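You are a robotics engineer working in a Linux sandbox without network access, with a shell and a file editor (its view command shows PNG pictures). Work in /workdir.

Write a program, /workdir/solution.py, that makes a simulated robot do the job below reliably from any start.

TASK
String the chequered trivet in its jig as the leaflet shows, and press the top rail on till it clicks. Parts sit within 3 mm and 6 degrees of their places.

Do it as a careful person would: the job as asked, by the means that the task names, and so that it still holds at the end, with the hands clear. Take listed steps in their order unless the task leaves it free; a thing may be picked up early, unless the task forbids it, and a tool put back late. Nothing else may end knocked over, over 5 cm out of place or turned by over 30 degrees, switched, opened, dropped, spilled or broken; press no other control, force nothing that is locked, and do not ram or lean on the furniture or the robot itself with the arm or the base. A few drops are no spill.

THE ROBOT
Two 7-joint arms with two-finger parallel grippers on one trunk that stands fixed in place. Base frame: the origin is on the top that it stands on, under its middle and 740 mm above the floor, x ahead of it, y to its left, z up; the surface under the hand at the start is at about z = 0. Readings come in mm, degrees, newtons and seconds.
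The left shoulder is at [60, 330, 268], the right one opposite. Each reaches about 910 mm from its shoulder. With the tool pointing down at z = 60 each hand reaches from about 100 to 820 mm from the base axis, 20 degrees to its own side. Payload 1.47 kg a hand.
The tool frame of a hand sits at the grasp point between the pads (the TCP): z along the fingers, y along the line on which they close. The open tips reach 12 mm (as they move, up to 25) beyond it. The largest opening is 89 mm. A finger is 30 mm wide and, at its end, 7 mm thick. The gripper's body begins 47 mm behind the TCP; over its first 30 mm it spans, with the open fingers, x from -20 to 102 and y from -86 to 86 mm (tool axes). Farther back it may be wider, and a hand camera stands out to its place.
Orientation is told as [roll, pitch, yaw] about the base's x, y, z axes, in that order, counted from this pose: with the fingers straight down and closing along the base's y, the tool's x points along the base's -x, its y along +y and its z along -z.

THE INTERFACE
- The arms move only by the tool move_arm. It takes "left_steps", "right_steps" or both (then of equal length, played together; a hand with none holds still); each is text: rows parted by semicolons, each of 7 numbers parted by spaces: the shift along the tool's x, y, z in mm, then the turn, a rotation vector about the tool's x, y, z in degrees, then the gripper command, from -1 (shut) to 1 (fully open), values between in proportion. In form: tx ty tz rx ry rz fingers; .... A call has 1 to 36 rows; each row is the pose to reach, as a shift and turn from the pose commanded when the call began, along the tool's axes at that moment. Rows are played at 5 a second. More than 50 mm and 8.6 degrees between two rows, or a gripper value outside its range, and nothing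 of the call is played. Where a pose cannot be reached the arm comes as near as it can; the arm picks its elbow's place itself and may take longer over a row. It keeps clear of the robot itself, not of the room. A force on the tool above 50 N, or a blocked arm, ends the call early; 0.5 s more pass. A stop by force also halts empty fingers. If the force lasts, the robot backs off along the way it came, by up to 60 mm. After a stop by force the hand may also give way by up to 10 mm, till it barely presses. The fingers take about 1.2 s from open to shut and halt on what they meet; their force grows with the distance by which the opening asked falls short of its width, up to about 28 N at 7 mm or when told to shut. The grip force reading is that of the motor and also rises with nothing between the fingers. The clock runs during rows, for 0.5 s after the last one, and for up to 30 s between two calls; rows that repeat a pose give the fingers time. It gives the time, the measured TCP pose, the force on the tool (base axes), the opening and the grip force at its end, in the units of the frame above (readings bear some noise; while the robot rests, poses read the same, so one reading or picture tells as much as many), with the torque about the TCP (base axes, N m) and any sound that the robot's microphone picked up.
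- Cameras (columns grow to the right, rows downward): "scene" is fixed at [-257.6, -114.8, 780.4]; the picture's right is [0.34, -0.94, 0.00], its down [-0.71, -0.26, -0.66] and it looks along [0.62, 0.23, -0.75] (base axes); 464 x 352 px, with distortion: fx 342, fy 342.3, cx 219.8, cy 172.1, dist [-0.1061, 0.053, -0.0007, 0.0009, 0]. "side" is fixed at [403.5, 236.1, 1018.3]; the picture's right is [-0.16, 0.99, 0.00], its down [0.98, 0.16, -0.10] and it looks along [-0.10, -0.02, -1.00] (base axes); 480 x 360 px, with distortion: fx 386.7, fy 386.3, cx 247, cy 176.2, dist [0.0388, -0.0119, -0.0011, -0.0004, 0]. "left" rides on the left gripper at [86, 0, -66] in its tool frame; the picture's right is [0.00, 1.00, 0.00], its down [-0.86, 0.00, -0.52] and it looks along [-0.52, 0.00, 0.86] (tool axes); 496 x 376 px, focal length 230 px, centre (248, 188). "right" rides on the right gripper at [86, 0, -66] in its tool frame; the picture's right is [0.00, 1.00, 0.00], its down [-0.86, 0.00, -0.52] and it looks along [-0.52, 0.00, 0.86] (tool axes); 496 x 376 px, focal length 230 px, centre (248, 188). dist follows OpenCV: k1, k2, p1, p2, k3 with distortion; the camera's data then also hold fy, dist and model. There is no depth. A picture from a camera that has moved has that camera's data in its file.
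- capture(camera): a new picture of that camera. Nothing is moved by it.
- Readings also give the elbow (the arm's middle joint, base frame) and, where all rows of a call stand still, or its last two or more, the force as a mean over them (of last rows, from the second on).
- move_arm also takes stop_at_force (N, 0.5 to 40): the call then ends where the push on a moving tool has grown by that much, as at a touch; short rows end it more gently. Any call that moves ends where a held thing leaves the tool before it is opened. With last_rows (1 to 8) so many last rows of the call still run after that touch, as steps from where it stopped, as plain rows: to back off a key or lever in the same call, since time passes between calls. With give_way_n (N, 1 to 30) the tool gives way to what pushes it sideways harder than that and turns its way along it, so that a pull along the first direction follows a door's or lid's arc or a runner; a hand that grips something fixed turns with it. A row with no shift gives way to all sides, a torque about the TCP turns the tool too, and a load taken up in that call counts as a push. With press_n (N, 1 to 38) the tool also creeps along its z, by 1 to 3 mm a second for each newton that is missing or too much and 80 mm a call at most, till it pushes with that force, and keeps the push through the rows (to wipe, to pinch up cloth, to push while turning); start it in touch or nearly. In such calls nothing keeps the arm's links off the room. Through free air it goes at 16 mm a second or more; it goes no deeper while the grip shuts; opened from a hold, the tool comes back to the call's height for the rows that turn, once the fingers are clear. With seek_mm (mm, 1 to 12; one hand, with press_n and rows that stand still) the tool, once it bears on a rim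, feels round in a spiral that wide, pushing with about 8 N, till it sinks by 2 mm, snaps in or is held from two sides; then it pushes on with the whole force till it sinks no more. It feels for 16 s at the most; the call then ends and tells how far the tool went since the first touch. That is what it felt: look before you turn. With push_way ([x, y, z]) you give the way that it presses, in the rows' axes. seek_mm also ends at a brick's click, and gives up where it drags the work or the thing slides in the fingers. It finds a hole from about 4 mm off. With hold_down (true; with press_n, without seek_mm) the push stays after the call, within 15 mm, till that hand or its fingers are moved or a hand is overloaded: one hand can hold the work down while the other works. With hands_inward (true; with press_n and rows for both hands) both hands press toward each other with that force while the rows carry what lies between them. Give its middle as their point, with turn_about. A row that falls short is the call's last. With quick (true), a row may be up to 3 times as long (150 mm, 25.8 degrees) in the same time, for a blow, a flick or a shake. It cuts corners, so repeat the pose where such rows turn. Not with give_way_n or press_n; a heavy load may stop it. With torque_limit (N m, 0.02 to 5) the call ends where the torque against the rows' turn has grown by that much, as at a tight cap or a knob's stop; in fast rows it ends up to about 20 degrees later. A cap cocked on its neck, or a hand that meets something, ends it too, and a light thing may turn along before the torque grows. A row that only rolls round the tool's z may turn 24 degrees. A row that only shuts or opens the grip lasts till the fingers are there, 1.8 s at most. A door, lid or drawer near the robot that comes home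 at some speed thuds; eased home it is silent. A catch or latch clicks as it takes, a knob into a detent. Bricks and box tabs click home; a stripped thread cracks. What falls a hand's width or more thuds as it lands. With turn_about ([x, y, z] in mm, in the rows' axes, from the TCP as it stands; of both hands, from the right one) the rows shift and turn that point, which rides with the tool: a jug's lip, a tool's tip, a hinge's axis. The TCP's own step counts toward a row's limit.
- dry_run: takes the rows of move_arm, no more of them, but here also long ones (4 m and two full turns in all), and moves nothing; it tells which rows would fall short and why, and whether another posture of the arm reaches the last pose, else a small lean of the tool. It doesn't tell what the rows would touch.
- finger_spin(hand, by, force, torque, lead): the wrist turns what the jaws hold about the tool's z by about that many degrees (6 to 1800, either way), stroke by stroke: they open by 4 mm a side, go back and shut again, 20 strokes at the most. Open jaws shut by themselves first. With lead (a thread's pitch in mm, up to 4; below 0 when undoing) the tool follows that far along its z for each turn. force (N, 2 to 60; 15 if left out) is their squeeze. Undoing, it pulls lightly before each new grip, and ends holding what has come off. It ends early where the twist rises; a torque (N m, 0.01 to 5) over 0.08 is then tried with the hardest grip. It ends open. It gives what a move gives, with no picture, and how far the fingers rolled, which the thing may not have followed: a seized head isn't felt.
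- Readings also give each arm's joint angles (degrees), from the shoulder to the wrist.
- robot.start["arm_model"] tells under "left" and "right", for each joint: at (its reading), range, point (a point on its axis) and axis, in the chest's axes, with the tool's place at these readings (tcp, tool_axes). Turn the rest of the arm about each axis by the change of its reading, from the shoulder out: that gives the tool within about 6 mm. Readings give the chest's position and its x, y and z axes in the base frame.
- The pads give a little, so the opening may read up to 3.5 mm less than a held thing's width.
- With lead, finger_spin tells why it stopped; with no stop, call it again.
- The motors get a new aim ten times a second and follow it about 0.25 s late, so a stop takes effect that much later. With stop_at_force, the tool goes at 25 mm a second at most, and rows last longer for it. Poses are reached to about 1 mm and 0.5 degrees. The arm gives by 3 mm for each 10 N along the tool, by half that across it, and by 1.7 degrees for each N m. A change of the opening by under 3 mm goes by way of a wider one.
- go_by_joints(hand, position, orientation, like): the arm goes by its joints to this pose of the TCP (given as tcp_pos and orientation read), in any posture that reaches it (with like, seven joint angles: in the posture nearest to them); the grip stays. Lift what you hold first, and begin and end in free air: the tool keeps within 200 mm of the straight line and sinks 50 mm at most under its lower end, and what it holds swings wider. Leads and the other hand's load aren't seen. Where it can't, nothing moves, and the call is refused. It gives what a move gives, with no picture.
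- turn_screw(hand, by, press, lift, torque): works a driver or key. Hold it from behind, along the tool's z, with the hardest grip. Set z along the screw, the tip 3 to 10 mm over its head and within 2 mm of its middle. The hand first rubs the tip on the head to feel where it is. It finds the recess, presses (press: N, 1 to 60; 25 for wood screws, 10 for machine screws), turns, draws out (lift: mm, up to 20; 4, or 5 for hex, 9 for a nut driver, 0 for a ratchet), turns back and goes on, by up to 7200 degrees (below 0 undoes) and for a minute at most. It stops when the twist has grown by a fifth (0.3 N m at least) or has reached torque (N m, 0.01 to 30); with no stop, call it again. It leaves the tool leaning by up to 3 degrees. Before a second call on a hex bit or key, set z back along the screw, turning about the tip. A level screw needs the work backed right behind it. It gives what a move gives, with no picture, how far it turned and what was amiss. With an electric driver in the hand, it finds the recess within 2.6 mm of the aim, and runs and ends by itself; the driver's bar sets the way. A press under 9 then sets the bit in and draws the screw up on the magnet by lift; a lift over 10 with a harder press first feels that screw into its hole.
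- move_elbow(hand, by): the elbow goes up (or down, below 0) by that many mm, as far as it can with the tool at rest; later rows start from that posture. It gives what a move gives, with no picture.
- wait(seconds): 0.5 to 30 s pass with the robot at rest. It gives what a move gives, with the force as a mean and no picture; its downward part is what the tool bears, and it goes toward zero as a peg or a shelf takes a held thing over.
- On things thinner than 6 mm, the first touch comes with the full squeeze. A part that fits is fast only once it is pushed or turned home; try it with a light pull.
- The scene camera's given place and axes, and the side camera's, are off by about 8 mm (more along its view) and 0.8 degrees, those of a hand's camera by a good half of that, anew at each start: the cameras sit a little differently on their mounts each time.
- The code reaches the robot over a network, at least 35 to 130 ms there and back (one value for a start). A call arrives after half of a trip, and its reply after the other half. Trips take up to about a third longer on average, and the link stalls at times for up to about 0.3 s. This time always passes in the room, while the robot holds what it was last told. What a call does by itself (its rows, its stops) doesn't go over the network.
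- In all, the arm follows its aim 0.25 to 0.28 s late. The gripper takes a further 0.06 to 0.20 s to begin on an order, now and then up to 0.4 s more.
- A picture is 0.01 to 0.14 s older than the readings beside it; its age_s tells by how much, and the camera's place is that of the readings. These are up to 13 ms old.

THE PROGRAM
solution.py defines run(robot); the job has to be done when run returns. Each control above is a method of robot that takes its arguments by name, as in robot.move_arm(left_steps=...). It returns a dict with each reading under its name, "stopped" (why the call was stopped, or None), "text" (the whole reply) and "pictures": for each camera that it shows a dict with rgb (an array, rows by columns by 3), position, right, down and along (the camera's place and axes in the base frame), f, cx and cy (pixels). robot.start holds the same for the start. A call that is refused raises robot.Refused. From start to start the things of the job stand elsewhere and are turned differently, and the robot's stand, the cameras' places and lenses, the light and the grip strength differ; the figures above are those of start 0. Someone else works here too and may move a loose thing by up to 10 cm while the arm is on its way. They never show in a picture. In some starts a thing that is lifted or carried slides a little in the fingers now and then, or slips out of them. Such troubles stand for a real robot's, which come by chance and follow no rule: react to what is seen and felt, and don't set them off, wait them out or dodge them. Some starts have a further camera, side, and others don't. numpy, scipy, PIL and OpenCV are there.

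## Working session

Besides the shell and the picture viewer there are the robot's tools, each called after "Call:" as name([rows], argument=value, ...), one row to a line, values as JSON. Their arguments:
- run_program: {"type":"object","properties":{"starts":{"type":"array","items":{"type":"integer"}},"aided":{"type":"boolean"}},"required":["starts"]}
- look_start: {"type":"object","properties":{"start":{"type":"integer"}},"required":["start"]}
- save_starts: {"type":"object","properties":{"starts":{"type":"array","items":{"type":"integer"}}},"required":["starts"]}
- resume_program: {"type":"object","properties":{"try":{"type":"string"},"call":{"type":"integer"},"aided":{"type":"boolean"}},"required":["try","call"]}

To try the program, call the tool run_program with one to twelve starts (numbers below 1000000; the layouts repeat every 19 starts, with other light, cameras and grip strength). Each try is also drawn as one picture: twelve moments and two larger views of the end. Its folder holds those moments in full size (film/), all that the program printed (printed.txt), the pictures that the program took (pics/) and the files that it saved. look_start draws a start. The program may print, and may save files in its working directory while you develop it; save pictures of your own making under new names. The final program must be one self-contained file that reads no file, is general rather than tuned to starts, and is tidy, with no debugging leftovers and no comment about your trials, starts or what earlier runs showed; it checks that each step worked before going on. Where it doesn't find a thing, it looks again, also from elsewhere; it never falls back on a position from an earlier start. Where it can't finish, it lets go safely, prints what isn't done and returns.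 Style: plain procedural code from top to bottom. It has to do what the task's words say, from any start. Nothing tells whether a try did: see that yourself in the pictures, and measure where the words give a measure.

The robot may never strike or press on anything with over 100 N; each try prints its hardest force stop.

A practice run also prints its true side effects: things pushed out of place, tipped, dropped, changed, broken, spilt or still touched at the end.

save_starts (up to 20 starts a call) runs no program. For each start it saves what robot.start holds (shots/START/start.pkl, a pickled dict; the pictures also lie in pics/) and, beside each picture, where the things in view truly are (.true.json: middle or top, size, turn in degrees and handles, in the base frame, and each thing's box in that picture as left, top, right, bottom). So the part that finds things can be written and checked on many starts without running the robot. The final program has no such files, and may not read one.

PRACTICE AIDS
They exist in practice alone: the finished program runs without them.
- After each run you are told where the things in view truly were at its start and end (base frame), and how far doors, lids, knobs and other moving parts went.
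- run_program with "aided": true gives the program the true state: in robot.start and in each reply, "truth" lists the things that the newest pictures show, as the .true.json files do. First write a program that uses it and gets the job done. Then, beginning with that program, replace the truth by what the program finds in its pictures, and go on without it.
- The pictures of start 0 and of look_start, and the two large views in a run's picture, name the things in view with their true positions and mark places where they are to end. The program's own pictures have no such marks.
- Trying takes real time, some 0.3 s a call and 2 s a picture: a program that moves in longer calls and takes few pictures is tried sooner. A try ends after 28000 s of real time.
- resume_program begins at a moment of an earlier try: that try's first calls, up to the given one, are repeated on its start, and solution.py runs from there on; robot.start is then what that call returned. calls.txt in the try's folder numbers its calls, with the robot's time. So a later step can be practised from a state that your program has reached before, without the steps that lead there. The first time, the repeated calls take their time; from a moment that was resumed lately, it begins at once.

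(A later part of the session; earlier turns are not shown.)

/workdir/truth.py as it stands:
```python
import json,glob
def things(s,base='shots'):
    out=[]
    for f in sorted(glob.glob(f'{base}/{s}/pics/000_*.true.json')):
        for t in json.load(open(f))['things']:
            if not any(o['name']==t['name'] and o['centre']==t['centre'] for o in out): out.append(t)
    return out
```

View /workdir/v/mont0.png

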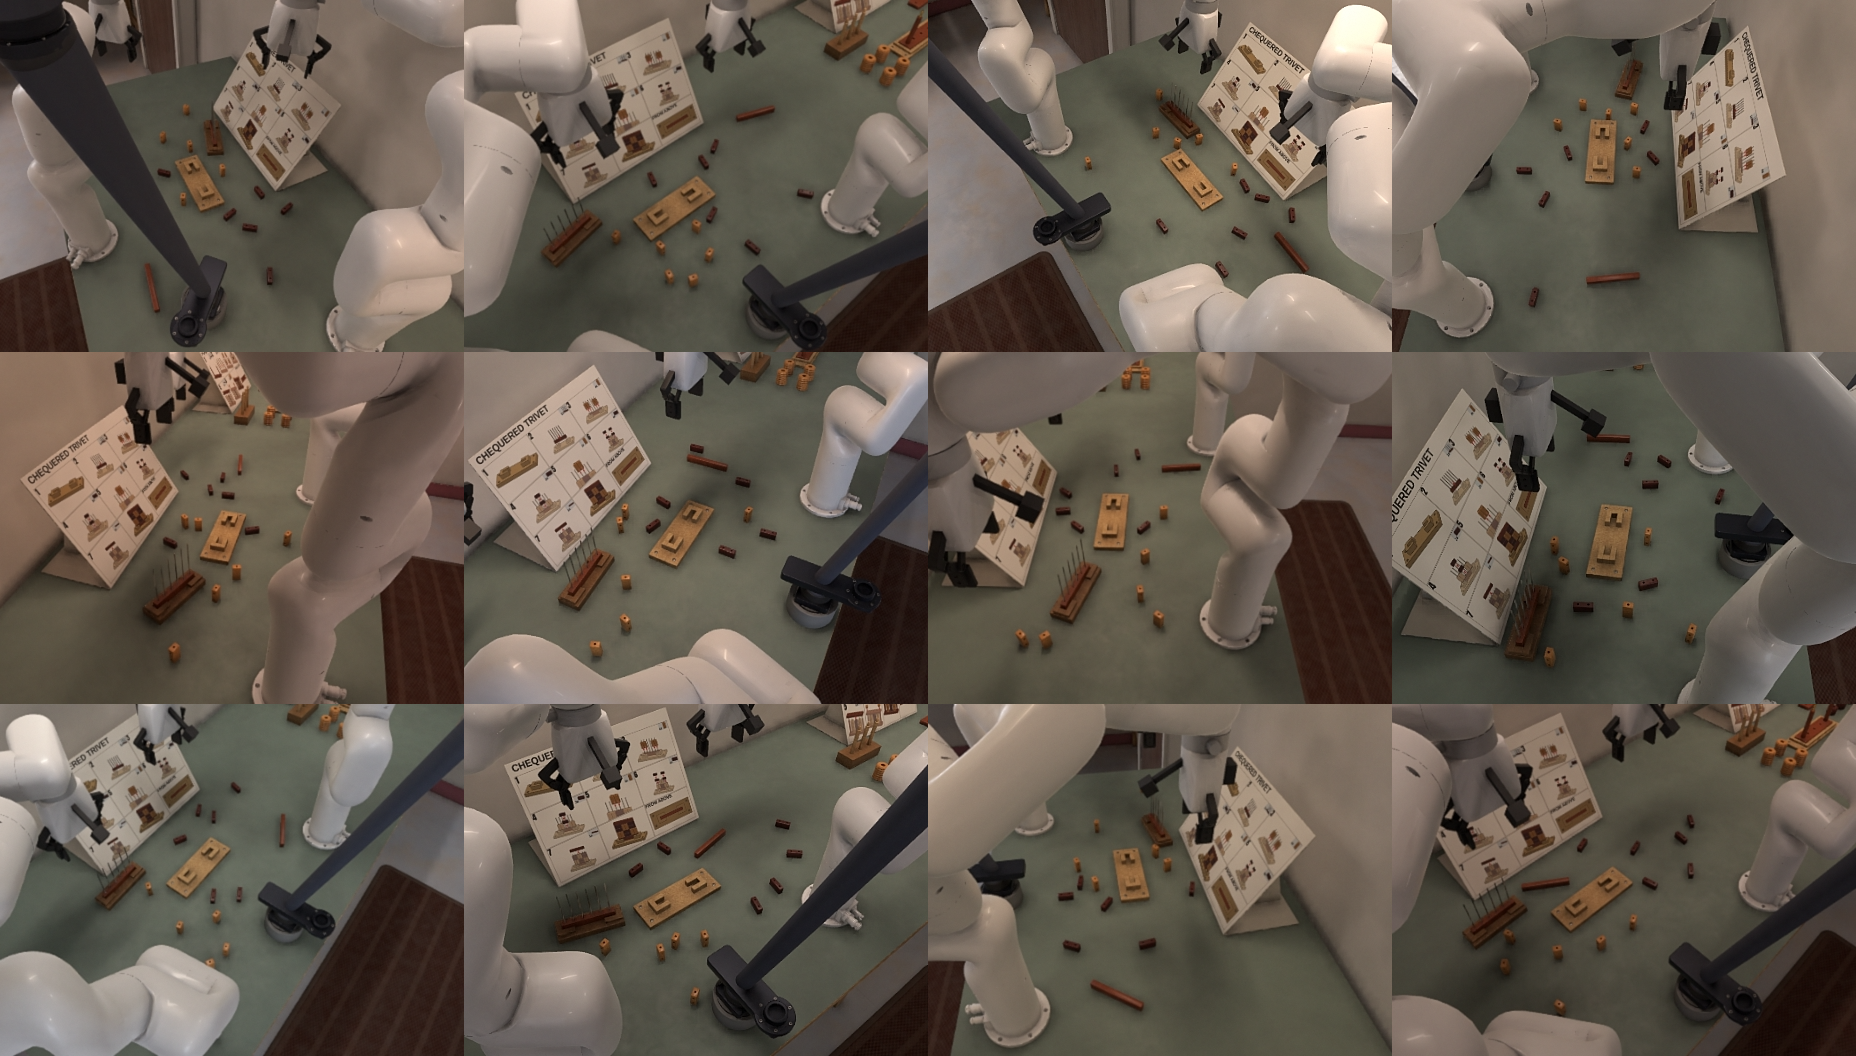

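View /workdir/v/mont1.png

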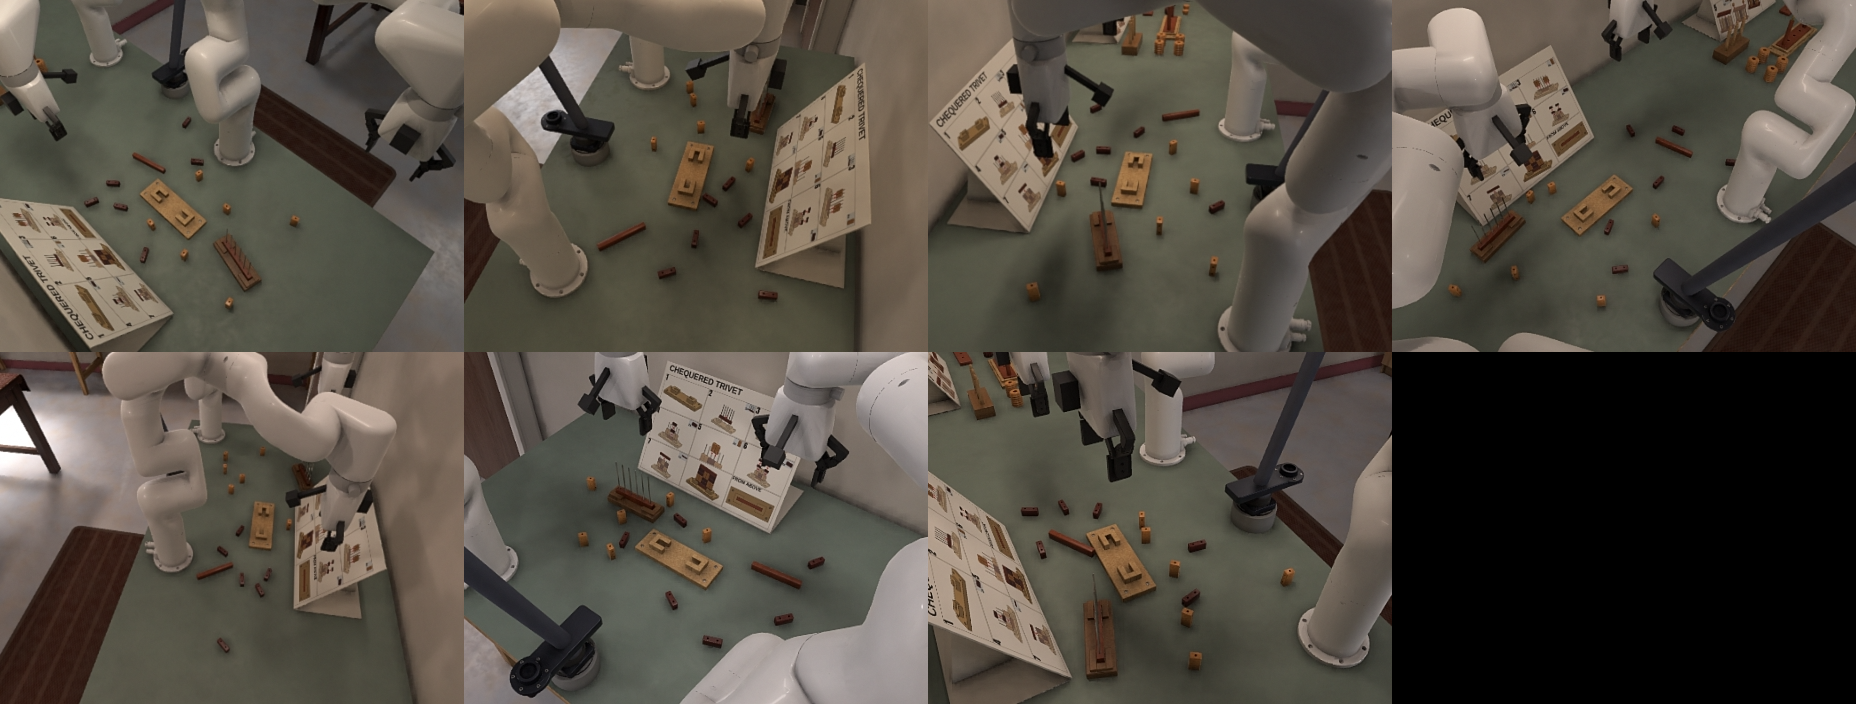

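Call:
look_start(start=17)

```text
time_s: 0.0
left_tcp_pos: [366.1, 139.0, 305.4]
left_orientation: [0.0, 0.0, 0.0]
left_wrist_force: [0.2, 0.0, 0.5]
left_wrist_torque: [0.01, 0.0, -0.02]
left_finger_gap: 88.8
left_finger_force: 0.0
left_joint angles: [61.4, -25.6, -23.9, 126.5, -10.3, 77.3, -138.1]
left_elbow: [43.2, 413.2, 555.1]
right_tcp_pos: [418.8, -197.1, 305.2]
right_orientation: [0.0, -0.1, 0.0]
right_wrist_force: [-1.2, -0.3, 0.4]
right_wrist_torque: [0.01, -0.01, 0.03]
right_finger_gap: 88.7
right_finger_force: 0.1
right_joint angles: [81.3, -31.3, -48.1, 122.1, -23.1, 80.7, -138.4]
right_elbow: [79.7, -455.1, 537.8]
chest position: [-0.1, -0.1, 267.8]
chest axes: [[1.0, 0.0004, 0.0], [-0.0004, 1.0, 0.0], [0.0, 0.0, 1.0]]
pictures: runs/002_start17/pics/000_scene.png, runs/002_start17/pics/000_right.png, runs/002_start17/pics/000_left.png, runs/002_start17/pics/000_side.png
```

```bash
cd /workdir; python3 -c "import matplotlib; print(matplotlib.__version__)"; pip list 2>/dev/null | head -80; python3 --version; cat > plot_lay.py <<'E'
from truth import *
import cv2,numpy as np,pickle
def draw(s):
    sc=0.33
    im=np.full((330,460,3),255,np.uint8)
    P=lambda x,y:(int(230+ (-y+100)*sc),int(270-x*sc))
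    def rect(c,sz,yaw,col):
        a=np.radians(yaw);u=np.array([np.cos(a),np.sin(a)]);v=np.array([-u[1],u[0]])
        pts=[np.array(c[:2])+i*u*sz[0]/2+j*v*sz[1]/2 for i,j in[(1,1),(1,-1),(-1,-1),(-1,1)]]
        cv2.fillPoly(im,[np.array([P(*p) for p in pts])],col)
    for x in range(-100,800,100): cv2.line(im,P(x,-600),P(x,800),(235,235,235))
    for y in range(-600,900,100): cv2.line(im,P(-100,y),P(800,y),(235,235,235))
    for y in(330,-330): cv2.circle(im,P(60,y),int(63*sc),(0,0,0))
    cv2.circle(im,P(0,0),int(45*sc),(0,0,0))
    T=things(s)
    for t in sorted(T,key=lambda t:-t['size'][0]):
        col={'large pale block':(0,160,255),'large dark block':(30,30,60),'top rail':(0,0,200),'rod rail':(200,0,0),'rail holder':(100,150,180),'trivet leaflet':(200,200,200)}.get(t['name'],(0,200,0))
        rect(t['centre'],t['size'],t['yaw'],col)
    cv2.putText(im,str(s),(5,20),0,.7,(0,0,0),2)
    return im
ims=[draw(s) for s in range(19)]+[np.zeros((330,460,3),np.uint8)]
cv2.imwrite('v/lay.png',np.vstack([np.hstack(ims[i:i+4]) for i in range(0,20,4)]))
E
python3 plot_lay.py
```

```text
Python 3.13.15Traceback (most recent call last):
  File "<string>", line 1, in <module>
    import matplotlib; print(matplotlib.__version__)
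    ^^^^^^^^^^^^^^^^^
ModuleNotFoundError: No module named 'matplotlib'
```

View /workdir/v/lay.png

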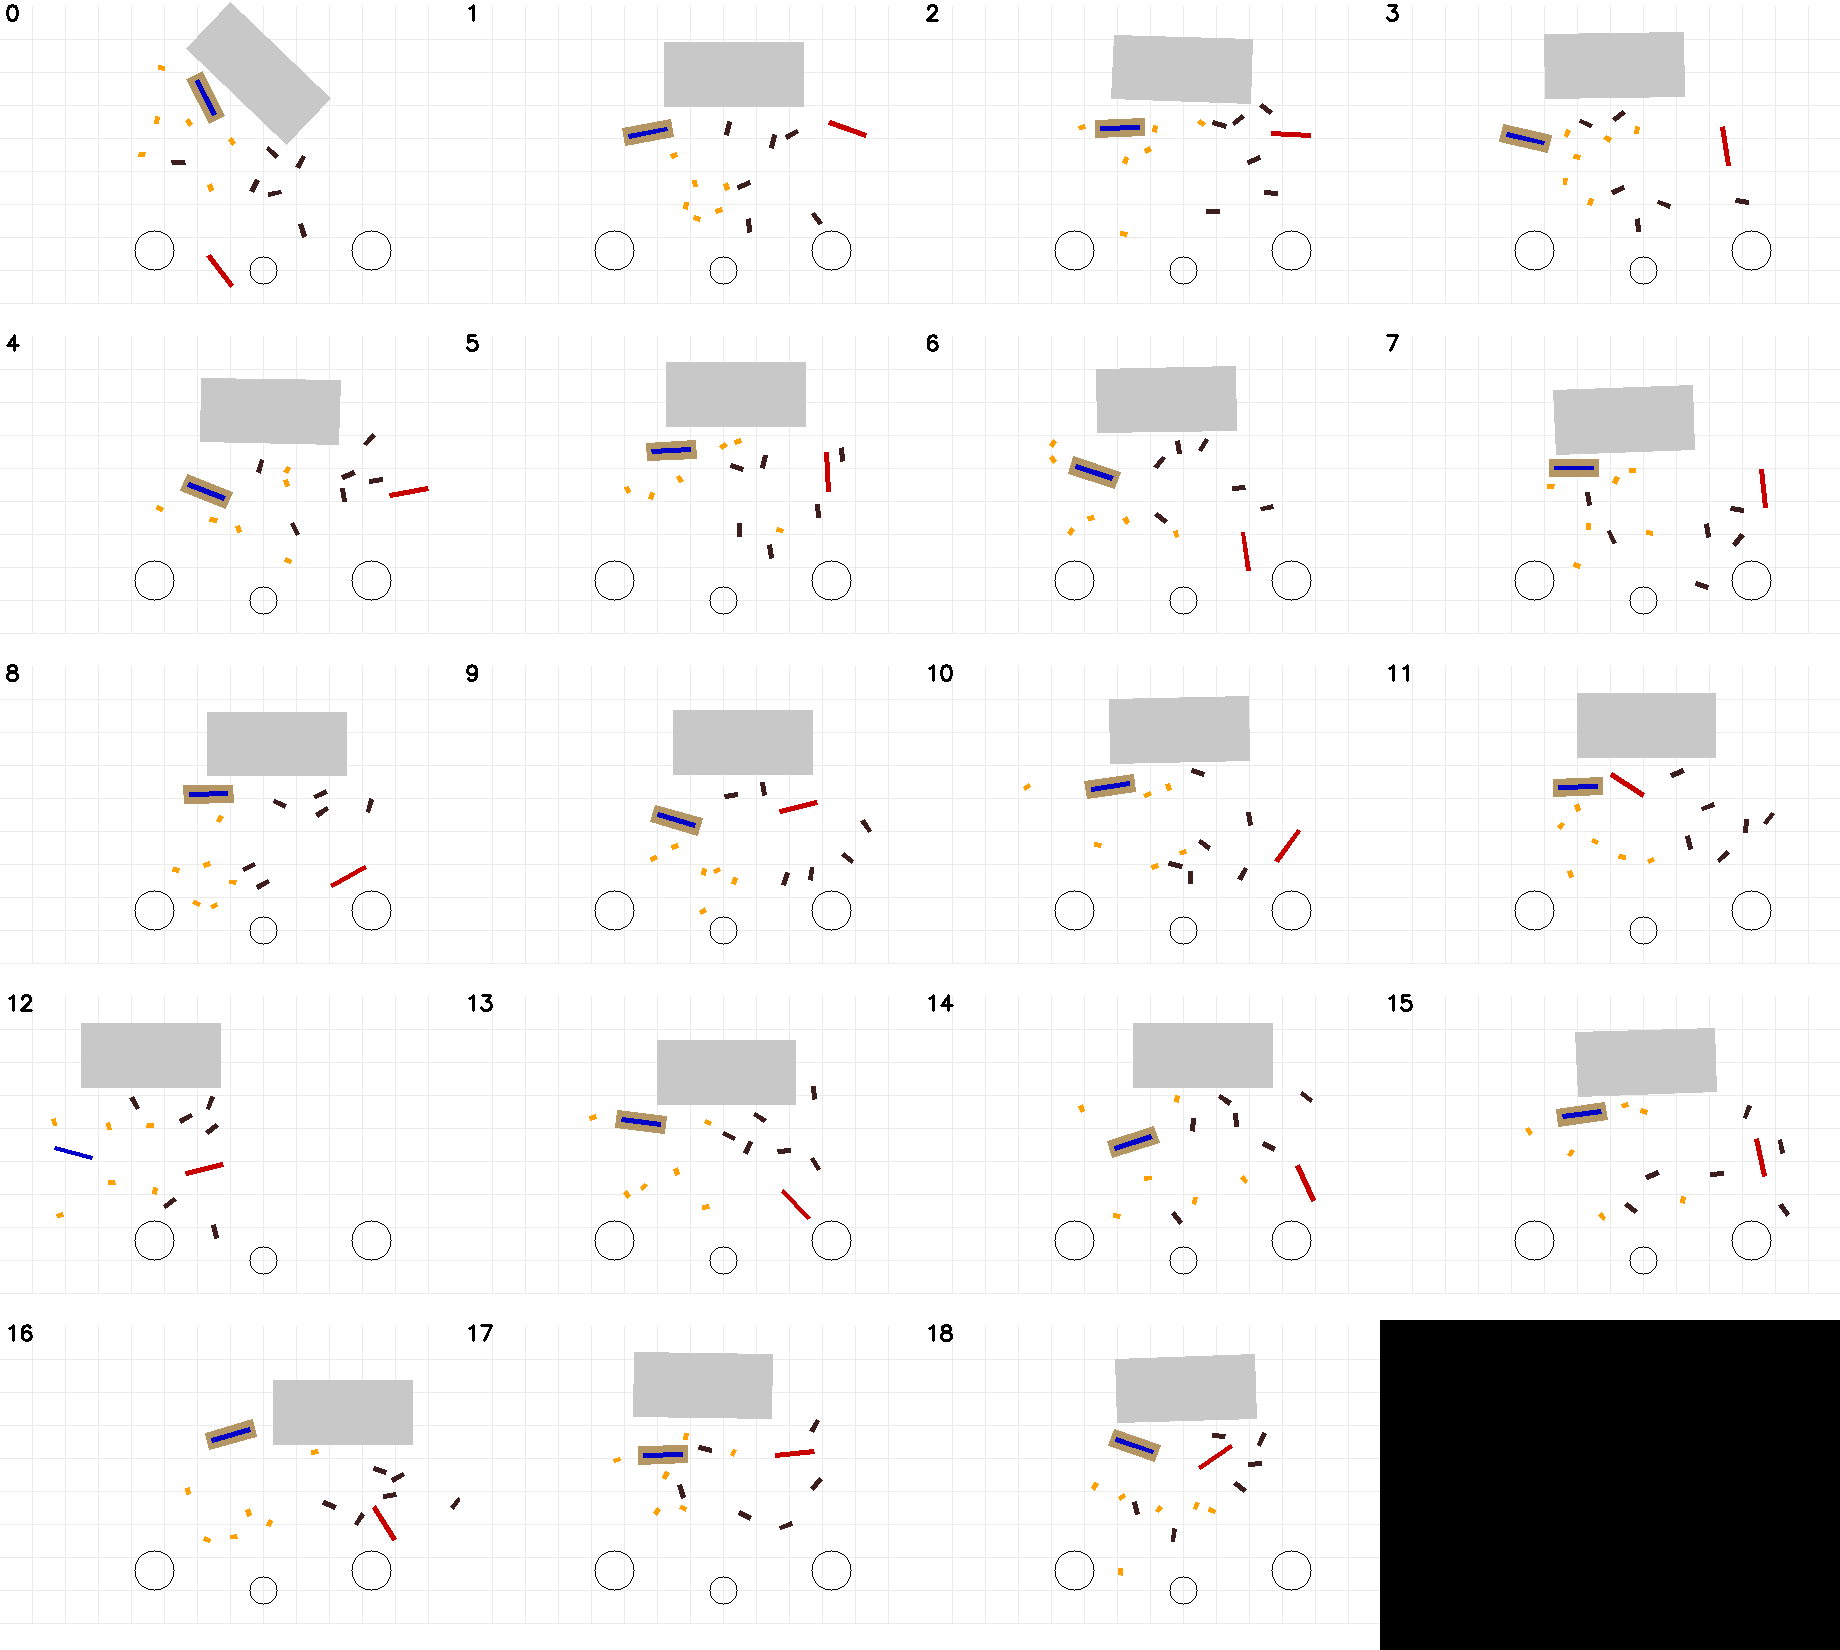

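View /workdir/runs/002_start17/pics/000_side.png

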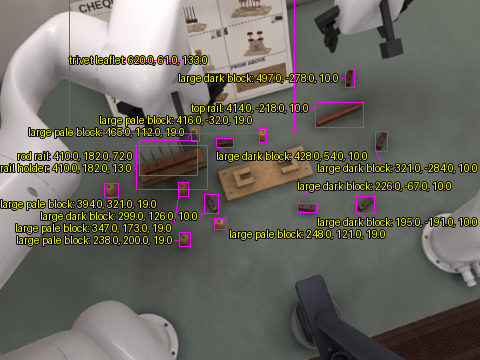

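```bash
cd /workdir; mkdir -p dev; cat > dev/base0.py <<'E'
import numpy as np, pickle, time, os
from scipy.spatial.transform import Rotation as Rot
R0=np.diag([-1.,1,-1])
def rot_of(rpy): return Rot.from_euler('xyz',rpy,degrees=True).as_matrix()@R0
LOG=[]
class Hand:
    def __init__(s,robot,name):
        s.r=robot;s.n=name;s.p=np.array(robot.start[name+'_tcp_pos'],float);s.R=rot_of(robot.start[name+'_orientation']);s.g=1
    def rows(s,p,R,g=None,step=40,turn=8,extra=0):
        g=s.g if g is None else g
        d=s.R.T@(np.array(p,float)-s.p);w=Rot.from_matrix(s.R.T@R).as_rotvec(degrees=True)
        n=int(max(1,np.ceil(np.linalg.norm(d)/step),np.ceil(np.linalg.norm(w)/turn)))
        rows=[list(d*k/n)+list(w*k/n)+[g] for k in range(1,n+1)]
        rows+=[rows[-1]]*extra
        return ';'.join(' '.join(f'{v:.3f}' for v in r) for r in rows)
    def go(s,p,rpy,g=None,step=40,extra=0,tag='',**kw):
        R=rot_of(rpy) if np.shape(rpy)==(3,) else rpy
        t=time.time()
        r=s.r.move_arm(**{s.n+'_steps':s.rows(p,R,g,step,extra=extra)},**kw)
        s.p=np.array(p,float);s.R=R
        if g is not None:s.g=g
        print(tag,s.n,'cmd',np.round(p,1),rpy if np.shape(rpy)==(3,) else '', '->',r[s.n+'_tcp_pos'],r[s.n+'_orientation'],'F',r[s.n+'_wrist_force'],'gap',r[s.n+'_finger_gap'],r[s.n+'_finger_force'],'t',r['time_s'],r['stopped'],list(r['pictures']),'real %.1f'%(time.time()-t))
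        LOG.append((tag,r))
        return r
    def cap(s,tag='',cam=None):
        t=time.time()
        r=s.r.capture(camera=cam or s.n);LOG.append((tag,r));print(tag,'cap',r.get('time_s'),'real %.1f'%(time.time()-t));return r
def save(): pickle.dump(LOG,open('log.pkl','wb'))
E
cat dev/base0.py > solution.py; cat >> solution.py <<'E'
def run(robot):
    print(os.getcwd(), os.listdir('.'), [a for a in dir(robot) if not a.startswith('_')])
    print(robot.start.get('truth'))
    L=Hand(robot,'left');R=Hand(robot,'right')
    r=L.go([366,200,305],[0,0,0],tag='a')
    print(r['text']); print(r.keys())
    r=L.cap('a'); print(r['text']); print(r.keys())
    r=robot.dry_run(left_steps='0 0 100 0 0 0 1; 0 0 200 0 0 170 1; 500 0 200 0 0 170 1');print(r)
    L.go([440,150,250],[0,-25,0],tag='leaf1');L.cap('leaf1')
    L.go([440,0,250],[0,-25,0],tag='leaf2');L.cap('leaf2')
    L.go([440,0,160],[0,-25,0],tag='leaf3');L.cap('leaf3')
    L.go([440,130,200],[0,-10,0],tag='leaf4');L.cap('leaf4')
    L.go([400,0,150],[0,0,0],tag='jig');L.cap('jig')
    L.go([380,0,80],[0,15,0],tag='jig2');L.cap('jig2')
    L.go([400,0,200],[0,0,0],g=0,extra=4,tag='half');L.cap('half')
    L.go([400,0,200],[0,0,0],g=-0.5,extra=4,tag='q');L.cap('q')
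    L.go([400,0,200],[0,0,0],g=-1,extra=4,tag='shut');L.cap('shut')
    L.go([430,182,200],[0,0,0],g=1,extra=4,tag='rail');L.cap('rail')
    L.go([410,182,150],[0,0,0],g=1,tag='rail2');L.cap('rail2')
    L.go([410,182,150],[0,0,-88],g=1,tag='rail3');L.cap('rail3')
    save()
E
```

```text
(no output)
```

Call:
run_program(starts=[17], aided=true)

```text
start 17: the program ran to its end; ended at 25 s after 27 calls; force stops 0; side effects: none; picture: runs/003_start17/film.png
truly, at the start (base frame, mm): rod rail middle [410.0, 182.0, 72.0], turned -88.0 degrees; large pale block middle [394.0, 321.0, 19.0], turned -70.0 degrees; large dark block middle [299.0, 126.0, 10.0], turned -163.0 degrees; large pale block middle [416.0, -32.0, 19.0], turned 150.0 degrees; large dark block middle [195.0, -191.0, 10.0], turned -69.0 degrees; large pale block middle [248.0, 121.0, 19.0], turned -114.0 degrees; large dark block middle [226.0, -67.0, 10.0], turned -118.0 degrees; large pale block middle [238.0, 200.0, 19.0], turned 136.0 degrees; large dark block middle [428.0, 54.0, 10.0], turned 77.0 degrees; large pale block middle [465.0, 112.0, 19.0], turned 174.0 degrees; large dark block middle [497.0, -278.0, 10.0], turned 148.0 degrees; large pale block middle [347.0, 173.0, 19.0], turned -31.0 degrees; large dark block middle [321.0, -284.0, 10.0], turned 138.0 degrees; top rail middle [414.0, -218.0, 10.0], turned 96.0 degrees; rail holder middle [410.0, 182.0, 13.0], turned -88.0 degrees; trivet leaflet middle [620.0, 61.0, 133.0], turned -91.0 degrees
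truly, at the end (base frame, mm): rod rail middle [410.0, 182.0, 72.0], turned -88.0 degrees; large pale block middle [394.0, 321.0, 19.0], turned -70.0 degrees; large dark block middle [299.0, 126.0, 10.0], turned -163.0 degrees; large pale block middle [416.0, -32.0, 19.0], turned 150.0 degrees; large dark block middle [195.0, -191.0, 10.0], turned -69.0 degrees; large pale block middle [248.0, 121.0, 19.0], turned -114.0 degrees; large dark block middle [226.0, -67.0, 10.0], turned -118.0 degrees; large pale block middle [238.0, 200.0, 19.0], turned 136.0 degrees; large dark block middle [428.0, 54.0, 10.0], turned 77.0 degrees; large pale block middle [465.0, 112.0, 19.0], turned 174.0 degrees; large dark block middle [497.0, -278.0, 10.0], turned 148.0 degrees; large pale block middle [347.0, 173.0, 19.0], turned -31.0 degrees; large dark block middle [321.0, -284.0, 10.0], turned 138.0 degrees; top rail middle [414.0, -218.0, 10.0], turned 96.0 degrees; rail holder middle [410.0, 182.0, 13.0], turned -88.0 degrees; trivet leaflet middle [620.0, 61.0, 133.0], turned -91.0 degrees
}, {'name': 'large dark block', 'centre': [321.0, -284.0, 10.0], 'size': [39.0, 12.0, 19.0], 'yaw': 138.0, 'tilt': 0, 'foot_top_z': [0.0, 19.0]}, {'name': 'top rail', 'centre': [414.0, -218.0, 10.0], 'size': [117.0, 12.0, 19.0], 'yaw': 96.0, 'tilt': 0, 'foot_top_z': [0.0, 19.0]}, {'name': 'rail holder', 'centre': [410.0, 182.0, 13.0], 'size': [148.0, 52.0, 26.0], 'yaw': -88.0, 'tilt': 0, 'foot_top_z': [0.0, 26.0]}, {'name': 'trivet leaflet', 'centre': [620.0, 61.0, 133.0], 'size': [420.0, 193.0, 265.0], 'yaw': -91.0, 'tilt': 0, 'foot_top_z': [0.0, 265.0]}], 'pictures': {}}
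leaf1 left cmd [440 150 250] [0, -25, 0] -> [439.3, 149.6, 249.9] [0.0, -25.1, 0.0] F [0.5, -0.6, 0.0] gap 88.8 0.1 t 2.8 None [] real 1.9
leaf1 cap None real 1.0
leaf2 left cmd [440   0 250] [0, -25, 0] -> [440.6, -0.6, 248.2] [0.0, -25.2, -0.1] F [0.1, 0.3, -0.1] gap 88.8 0.1 t 5.0 None [] real 2.1
leaf2 cap None real 0.9
leaf3 left cmd [440   0 160] [0, -25, 0] -> [441.2, -0.9, 159.0] [0.1, -25.2, 0.0] F [-0.5, -0.6, 0.4] gap 88.8 0.0 t 6.2 None [] real 1.7
leaf3 cap None real 1.0
leaf4 left cmd [440 130 200] [0, -10, 0] -> [440.0, 129.8, 197.8] [-0.6, -10.0, -0.3] F [-0.1, 1.2, 0.2] gap 88.8 0.0 t 7.6 None [] real 1.4
leaf4 cap None real 1.1
jig left cmd [400   0 150] [0, 0, 0] -> [400.4, 0.7, 150.6] [0.1, 0.0, -0.2] F [-0.9, -0.2, -0.2] gap 88.8 0.0 t 9.8 None [] real 2.2
jig cap None real 1.1
jig2 left cmd [380   0  80] [0, 15, 0] -> [379.9, -0.7, 80.7] [0.0, 15.0, 0.3] F [0.6, 0.2, -0.5] gap 88.8 0.2 t 11.0 None [] real 1.2
jig2 cap None real 1.6
half left cmd [400   0 200] [0, 0, 0] -> [400.8, 0.3, 199.8] [-0.1, -0.1, 0.0] F [-0.9, 0.2, 0.8] gap 44.1 0.0 t 14.0 None [] real 3.2
half cap None real 1.1
q left cmd [400   0 200] [0, 0, 0] -> [400.8, 0.3, 199.8] [-0.1, -0.1, 0.0] F [0.2, 0.7, 0.2] gap 22.1 0.1 t 16.0 None [] real 2.0
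q cap None real 1.0
shut left cmd [400   0 200] [0, 0, 0] -> [400.8, 0.3, 199.7] [-0.1, -0.1, 0.0] F [0.0, 0.0, -0.2] gap 0.0 21.4 t 18.2 None [] real 2.9
shut cap None real 0.8
rail left cmd [430 182 200] [0, 0, 0] -> [430.8, 182.3, 199.8] [0.2, 0.0, -0.1] F [-0.5, 0.1, 0.1] gap 88.8 0.0 t 20.6 None [] real 3.1
rail cap None real 0.8
rail2 left cmd [410 182 150] [0, 0, 0] -> [410.5, 181.7, 152.3] [0.3, 0.0, -0.1] F [-0.1, 0.0, 0.4] gap 88.8 0.0 t 21.6 None [] real 1.2
rail2 cap None real 1.6
rail3 left cmd [410 182 150] [0, 0, -88] -> [410.1, 182.7, 151.0] [0.2, 0.1, -76.9] F [-0.3, 0.7, -0.3] gap 88.8 0.2 t 25.1 None [] real 5.2
rail3 cap None real 1.2
```

```bash
cd /workdir; ls runs/003_start17 runs/003_start17/pics; cut -c1-900 runs/003_start17/printed.txt | head -60; cat runs/003_start17/calls.txt | cut -c1-200 | head -30
```

```text
runs/003_start17:
calls.txt
film
film.png
log.pkl
pics
printed.txt
solution.py

runs/003_start17/pics:
000_left.json
000_left.png
000_right.json
000_right.png
000_scene.json
000_scene.png
000_side.json
000_side.png
002_left.json
002_left.png
005_left.json
005_left.png
007_left.json
007_left.png
010_left.json
010_left.png
012_left.json
012_left.png
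014_left.json
014_left.png
017_left.json
017_left.png
019_left.json
019_left.png
021_left.json
021_left.png
024_left.json
024_left.png
026_left.json
026_left.png
029_left.json
029_left.png
031_left.json
031_left.png
/workdir/runs/003_start17 ['.link', 'solution.py', 'printed.txt', 'pics'] ['Refused', 'start']
[{'name': 'rod rail', 'centre': [410.0, 182.0, 72.0], 'size': [117.0, 12.0, 108.0], 'yaw': -88.0, 'tilt': 0, 'foot_top_z': [18.0, 126.0]}, {'name': 'large pale block', 'centre': [394.0, 321.0, 19.0], 'size': [19.0, 12.0, 39.0], 'yaw': -70.0, 'tilt': 0, 'foot_top_z': [0.0, 39.0]}, {'name': 'large dark block', 'centre': [299.0, 126.0, 10.0], 'size': [39.0, 12.0, 19.0], 'yaw': -163.0, 'tilt': 0, 'foot_top_z': [0.0, 19.0]}, {'name': 'large pale block', 'centre': [416.0, -32.0, 19.0], 'size': [19.0, 12.0, 39.0], 'yaw': 150.0, 'tilt': 0, 'foot_top_z': [0.0, 39.0]}, {'name': 'large dark block', 'centre': [195.0, -191.0, 10.0], 'size': [39.0, 12.0, 19.0], 'yaw': -69.0, 'tilt': 0, 'foot_top_z': [0.0, 19.0]}, {'name': 'large pale block', 'centre': [248.0, 121.0, 19.0], 'size': [19.0, 12.0, 39.0], 'yaw': -114.0, 'tilt': 0, 'foot_top_z': [0.0, 39.0]}, {'name': 'large dark block', 'centre': [226.0, -
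a left cmd [366 200 305] [0, 0, 0] -> [365.4, 199.7, 305.3] [-0.1, 0.0, 0.1] F [-0.3, 0.8, -0.2] gap 88.8 0.0 t 1.1 None [] real 1.4
time_s: 1.1
left_tcp_pos: [365.4, 199.7, 305.3]
left_orientation: [-0.1, 0.0, 0.1]
left_wrist_force: [-0.3, 0.8, -0.2]
left_wrist_torque: [0.02, 0.0, 0.0]
left_finger_gap: 88.8
left_finger_force: 0.0
left_joint angles: [57.3, -32.9, -26.4, 130.8, -14.2, 79.6, -142.6]
left_elbow: [13.9, 443.3, 540.9]
right_tcp_pos: [418.8, -197.0, 305.2]
right_orientation: [0.0, -0.1, 0.0]
right_wrist_force: [-0.5, 0.6, 0.0]
right_wrist_torque: [-0.03, 0.0, 0.0]
right_finger_gap: 88.7
right_finger_force: 0.0
right_joint angles: [81.3, -31.3, -48.2, 122.1, -23.1, 80.7, -138.4]
right_elbow: [79.7, -455.1, 537.8]
left joints allow a turn about the tool's z of: [100.0, -360.0]
chest position: [-0.1, -0.1, 267.8]
chest axes: [[1.0, 0.0001, 0.0], [-0.0001, 1.0, 0.0], [0.0, 0.0, 1.0]]
dict_keys(['stopped', 'text', 'time_s', 'left_tcp_pos', 'left_orientation', 'left_wrist_force', 'left_wrist_torque', 'left_finger_gap', 'left_finger_force', 'left_joint angles', 'left_elbow', 'right_tcp_pos', 'right_orientation', 'right_wrist_force', 'right_wrist_torque', 'right_finger_gap', 'right_finger_force', 'right_joint angles', 'right_elbow', "left joints allow a turn about the tool's z of", 'chest position', 'chest axes', 'truth', 'pictures'])
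a cap None real 1.1
taken
dict_keys(['stopped', 'text', 'taken', 'truth', 'pictures'])
{'stopped': None, 'text': 'left hand would fall short: row 2, 3 (row 2: joint 2, 7 at its end (1 is at the shoulder); short by 52.0 mm and 88.0 degrees; another posture of the arm reaches the last pose)', 'left hand would fall short': 'row 2, 3 (row 2: joint 2, 7 at its end (1 is at the shoulder); short by 52.0 mm and 88.0 degrees; another posture of the arm reaches the last pose)', 'truth': [{'name': 'rod rail', 'centre': [410.0, 182.0, 72.0], 'size': [117.0, 12.0, 108.0], 'yaw': -88.0, 'tilt': 0, 'foot_top_z': [18.0, 126.0]}, {'name': 'large pale block', 'centre': [394.0, 321.0, 19.0], 'size': [19.0, 12.0, 39.0], 'yaw': -70.0, 'tilt': 0, 'foot_top_z': [0.0, 39.0]}, {'name': 'large dark block', 'centre': [299.0, 126.0, 10.0], 'size': [39.0, 12.0, 19.0], 'yaw': -163.0, 'tilt': 0, 'foot_top_z': [0.0, 19.0]}, {'name': 'large pale block', 'centre': [416.0, -32.0, 19.0], 'size': [19.0, 12.0,
leaf1 left cmd [440 150 250] [0, -25, 0] -> [439.3, 149.6, 249.9] [0.0, -25.1, 0.0] F [0.5, -0.6, 0.0] gap 88.8 0.1 t 2.8 None [] real 1.9
leaf1 cap None real 1.0
leaf2 left cmd [440   0 250] [0, -25, 0] -> [440.6, -0.6, 248.2] [0.0, -25.2, -0.1] F [0.1, 0.3, -0.1] gap 88.8 0.1 t 5.0 None [] real 2.1
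leaf2 cap None real 0.9
leaf3 left cmd [440   0 160] [0, -25, 0] -> [441.2, -0.9, 159.0] [0.1, -25.2, 0.0] F [-0.5, -0.6, 0.4] gap 88.8 0.0 t 6.2 None [] real 1.7
leaf3 cap None real 1.0
leaf4 left cmd [440 130 200] [0, -10, 0] -> [440.0, 129.8, 197.8] [-0.6, -10.0, -0.3] F [-0.1, 1.2, 0.2] gap 88.8 0.0 t 7.6 None [] real 1.4
leaf4 cap None real 1.1
jig left cmd [400   0 150] [0, 0, 0] -> [400.4, 0.7, 150.6] [0.1, 0.0, -0.2] F [-0.9, -0.2, -0.2] gap 88.8 0.0 t 9.8 None [] real 2.2
jig cap None real 1.1
jig2 left cmd [380   0  80] [0, 15, 0] -> [379.9, -0.7, 80.7] [0.0, 15.0, 0.3] F [0.6, 0.2, -0.5] gap 88.8 0.2 t 11.0 None [] real 1.2
jig2 cap None real 1.6
half left cmd [400   0 200] [0, 0, 0] -> [400.8, 0.3, 199.8] [-0.1, -0.1, 0.0] F [-0.9, 0.2, 0.8] gap 44.1 0.0 t 14.0 None [] real 3.2
half cap None real 1.1
q left cmd [400   0 200] [0, 0, 0] -> [400.8, 0.3, 199.8] [-0.1, -0.1, 0.0] F [0.2, 0.7, 0.2] gap 22.1 0.1 t 16.0 None [] real 2.0
q cap None real 1.0
shut left cmd [400   0 200] [0, 0, 0] -> [400.8, 0.3, 199.7] [-0.1, -0.1, 0.0] F [0.0, 0.0, -0.2] gap 0.0 21.4 t 18.2 None [] real 2.9
shut cap None real 0.8
rail left cmd [430 182 200] [0, 0, 0] -> [430.8, 182.3, 199.8] [0.2, 0.0, -0.1] F [-0.5, 0.1, 0.1] gap 88.8 0.0 t 20.6 None [] real 3.1
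rail cap None real 0.8
rail2 left cmd [410 182 150] [0, 0, 0] -> [410.5, 181.7, 152.3] [0.3, 0.0, -0.1] F [-0.1, 0.0, 0.4] gap 88.8 0.0 t 21.6 None [] real 1.2
rail2 cap None real 1.6
rail3 left cmd [410 182 150] [0, 0, -88] -> [410.1, 182.7, 151.0] [0.2, 0.1, -76.9] F [-0.3, 0.7, -0.3] gap 88.8 0.2 t 25.1 None [] real 5.2
rail3 cap None real 1.2
1 1.1 s move_arm
2 1.2 s capture
3 1.2 s dry_run
4 2.8 s move_arm
5 2.8 s capture
6 5.0 s move_arm
7 5.0 s capture
8 6.2 s move_arm
9 6.2 s capture
10 7.6 s move_arm
11 7.7 s capture
12 9.8 s move_arm
13 9.8 s capture
14 11.0 s move_arm
15 11.0 s capture
16 14.0 s move_arm
17 14.0 s capture
18 16.0 s move_arm
19 16.0 s capture
20 18.2 s move_arm
21 18.2 s capture
22 20.6 s move_arm
23 20.6 s capture
24 21.6 s move_arm
25 21.6 s capture
26 25.1 s move_arm
27 25.1 s capture
```

```bash
cd /workdir; cat > dev/mont.py <<'E'
import sys,cv2,numpy as np,os
def mont(files,out,scale=1.5,cols=2,rot=False,gamma=1.0,crop=None):
    ims=[]
    for f in files:
        im=cv2.imread(f) if isinstance(f,str) else f
        if crop: im=im[crop[1]:crop[3],crop[0]:crop[2]]
        if rot: im=im[::-1,::-1]
        im=cv2.resize(im,None,fx=scale,fy=scale,interpolation=cv2.INTER_CUBIC)
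        if gamma!=1: im=(255*(im/255.)**gamma).astype(np.uint8)
        im=im.copy()
        if isinstance(f,str): cv2.putText(im,os.path.basename(f),(4,14),0,.45,(0,255,255),1)
        ims.append(im)
    h=max(i.shape[0] for i in ims);w=max(i.shape[1] for i in ims)
    ims=[cv2.copyMakeBorder(i,0,h-i.shape[0],0,w-i.shape[1],0) for i in ims]
    while len(ims)%cols: ims.append(np.zeros_like(ims[0]))
    cv2.imwrite(out,np.vstack([np.hstack(ims[i:i+cols]) for i in range(0,len(ims),cols)]))
if __name__=='__main__':
    import argparse
    a=argparse.ArgumentParser();a.add_argument('files',nargs='+');a.add_argument('-o',default='/workdir/v/m.png');a.add_argument('-s',type=float,default=1.5);a.add_argument('-c',type=int,default=2);a.add_argument('-r',action='store_true');a.add_argument('-g',type=float,default=1);a.add_argument('--crop',type=int,nargs=4)
    x=a.parse_args();mont(x.files,x.o,x.s,x.c,x.r,x.g,x.crop)
E
P=runs/003_start17/pics; python3 dev/mont.py $P/005_left.png $P/007_left.png $P/010_left.png $P/012_left.png -r -s 1.8 -o v/a.png;  python3 dev/mont.py $P/014_left.png $P/017_left.png $P/021_left.png $P/024_left.png $P/029_left.png $P/031_left.png -s 1.6 -g 0.8 -o v/b.png
```

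```text
(no output)
```

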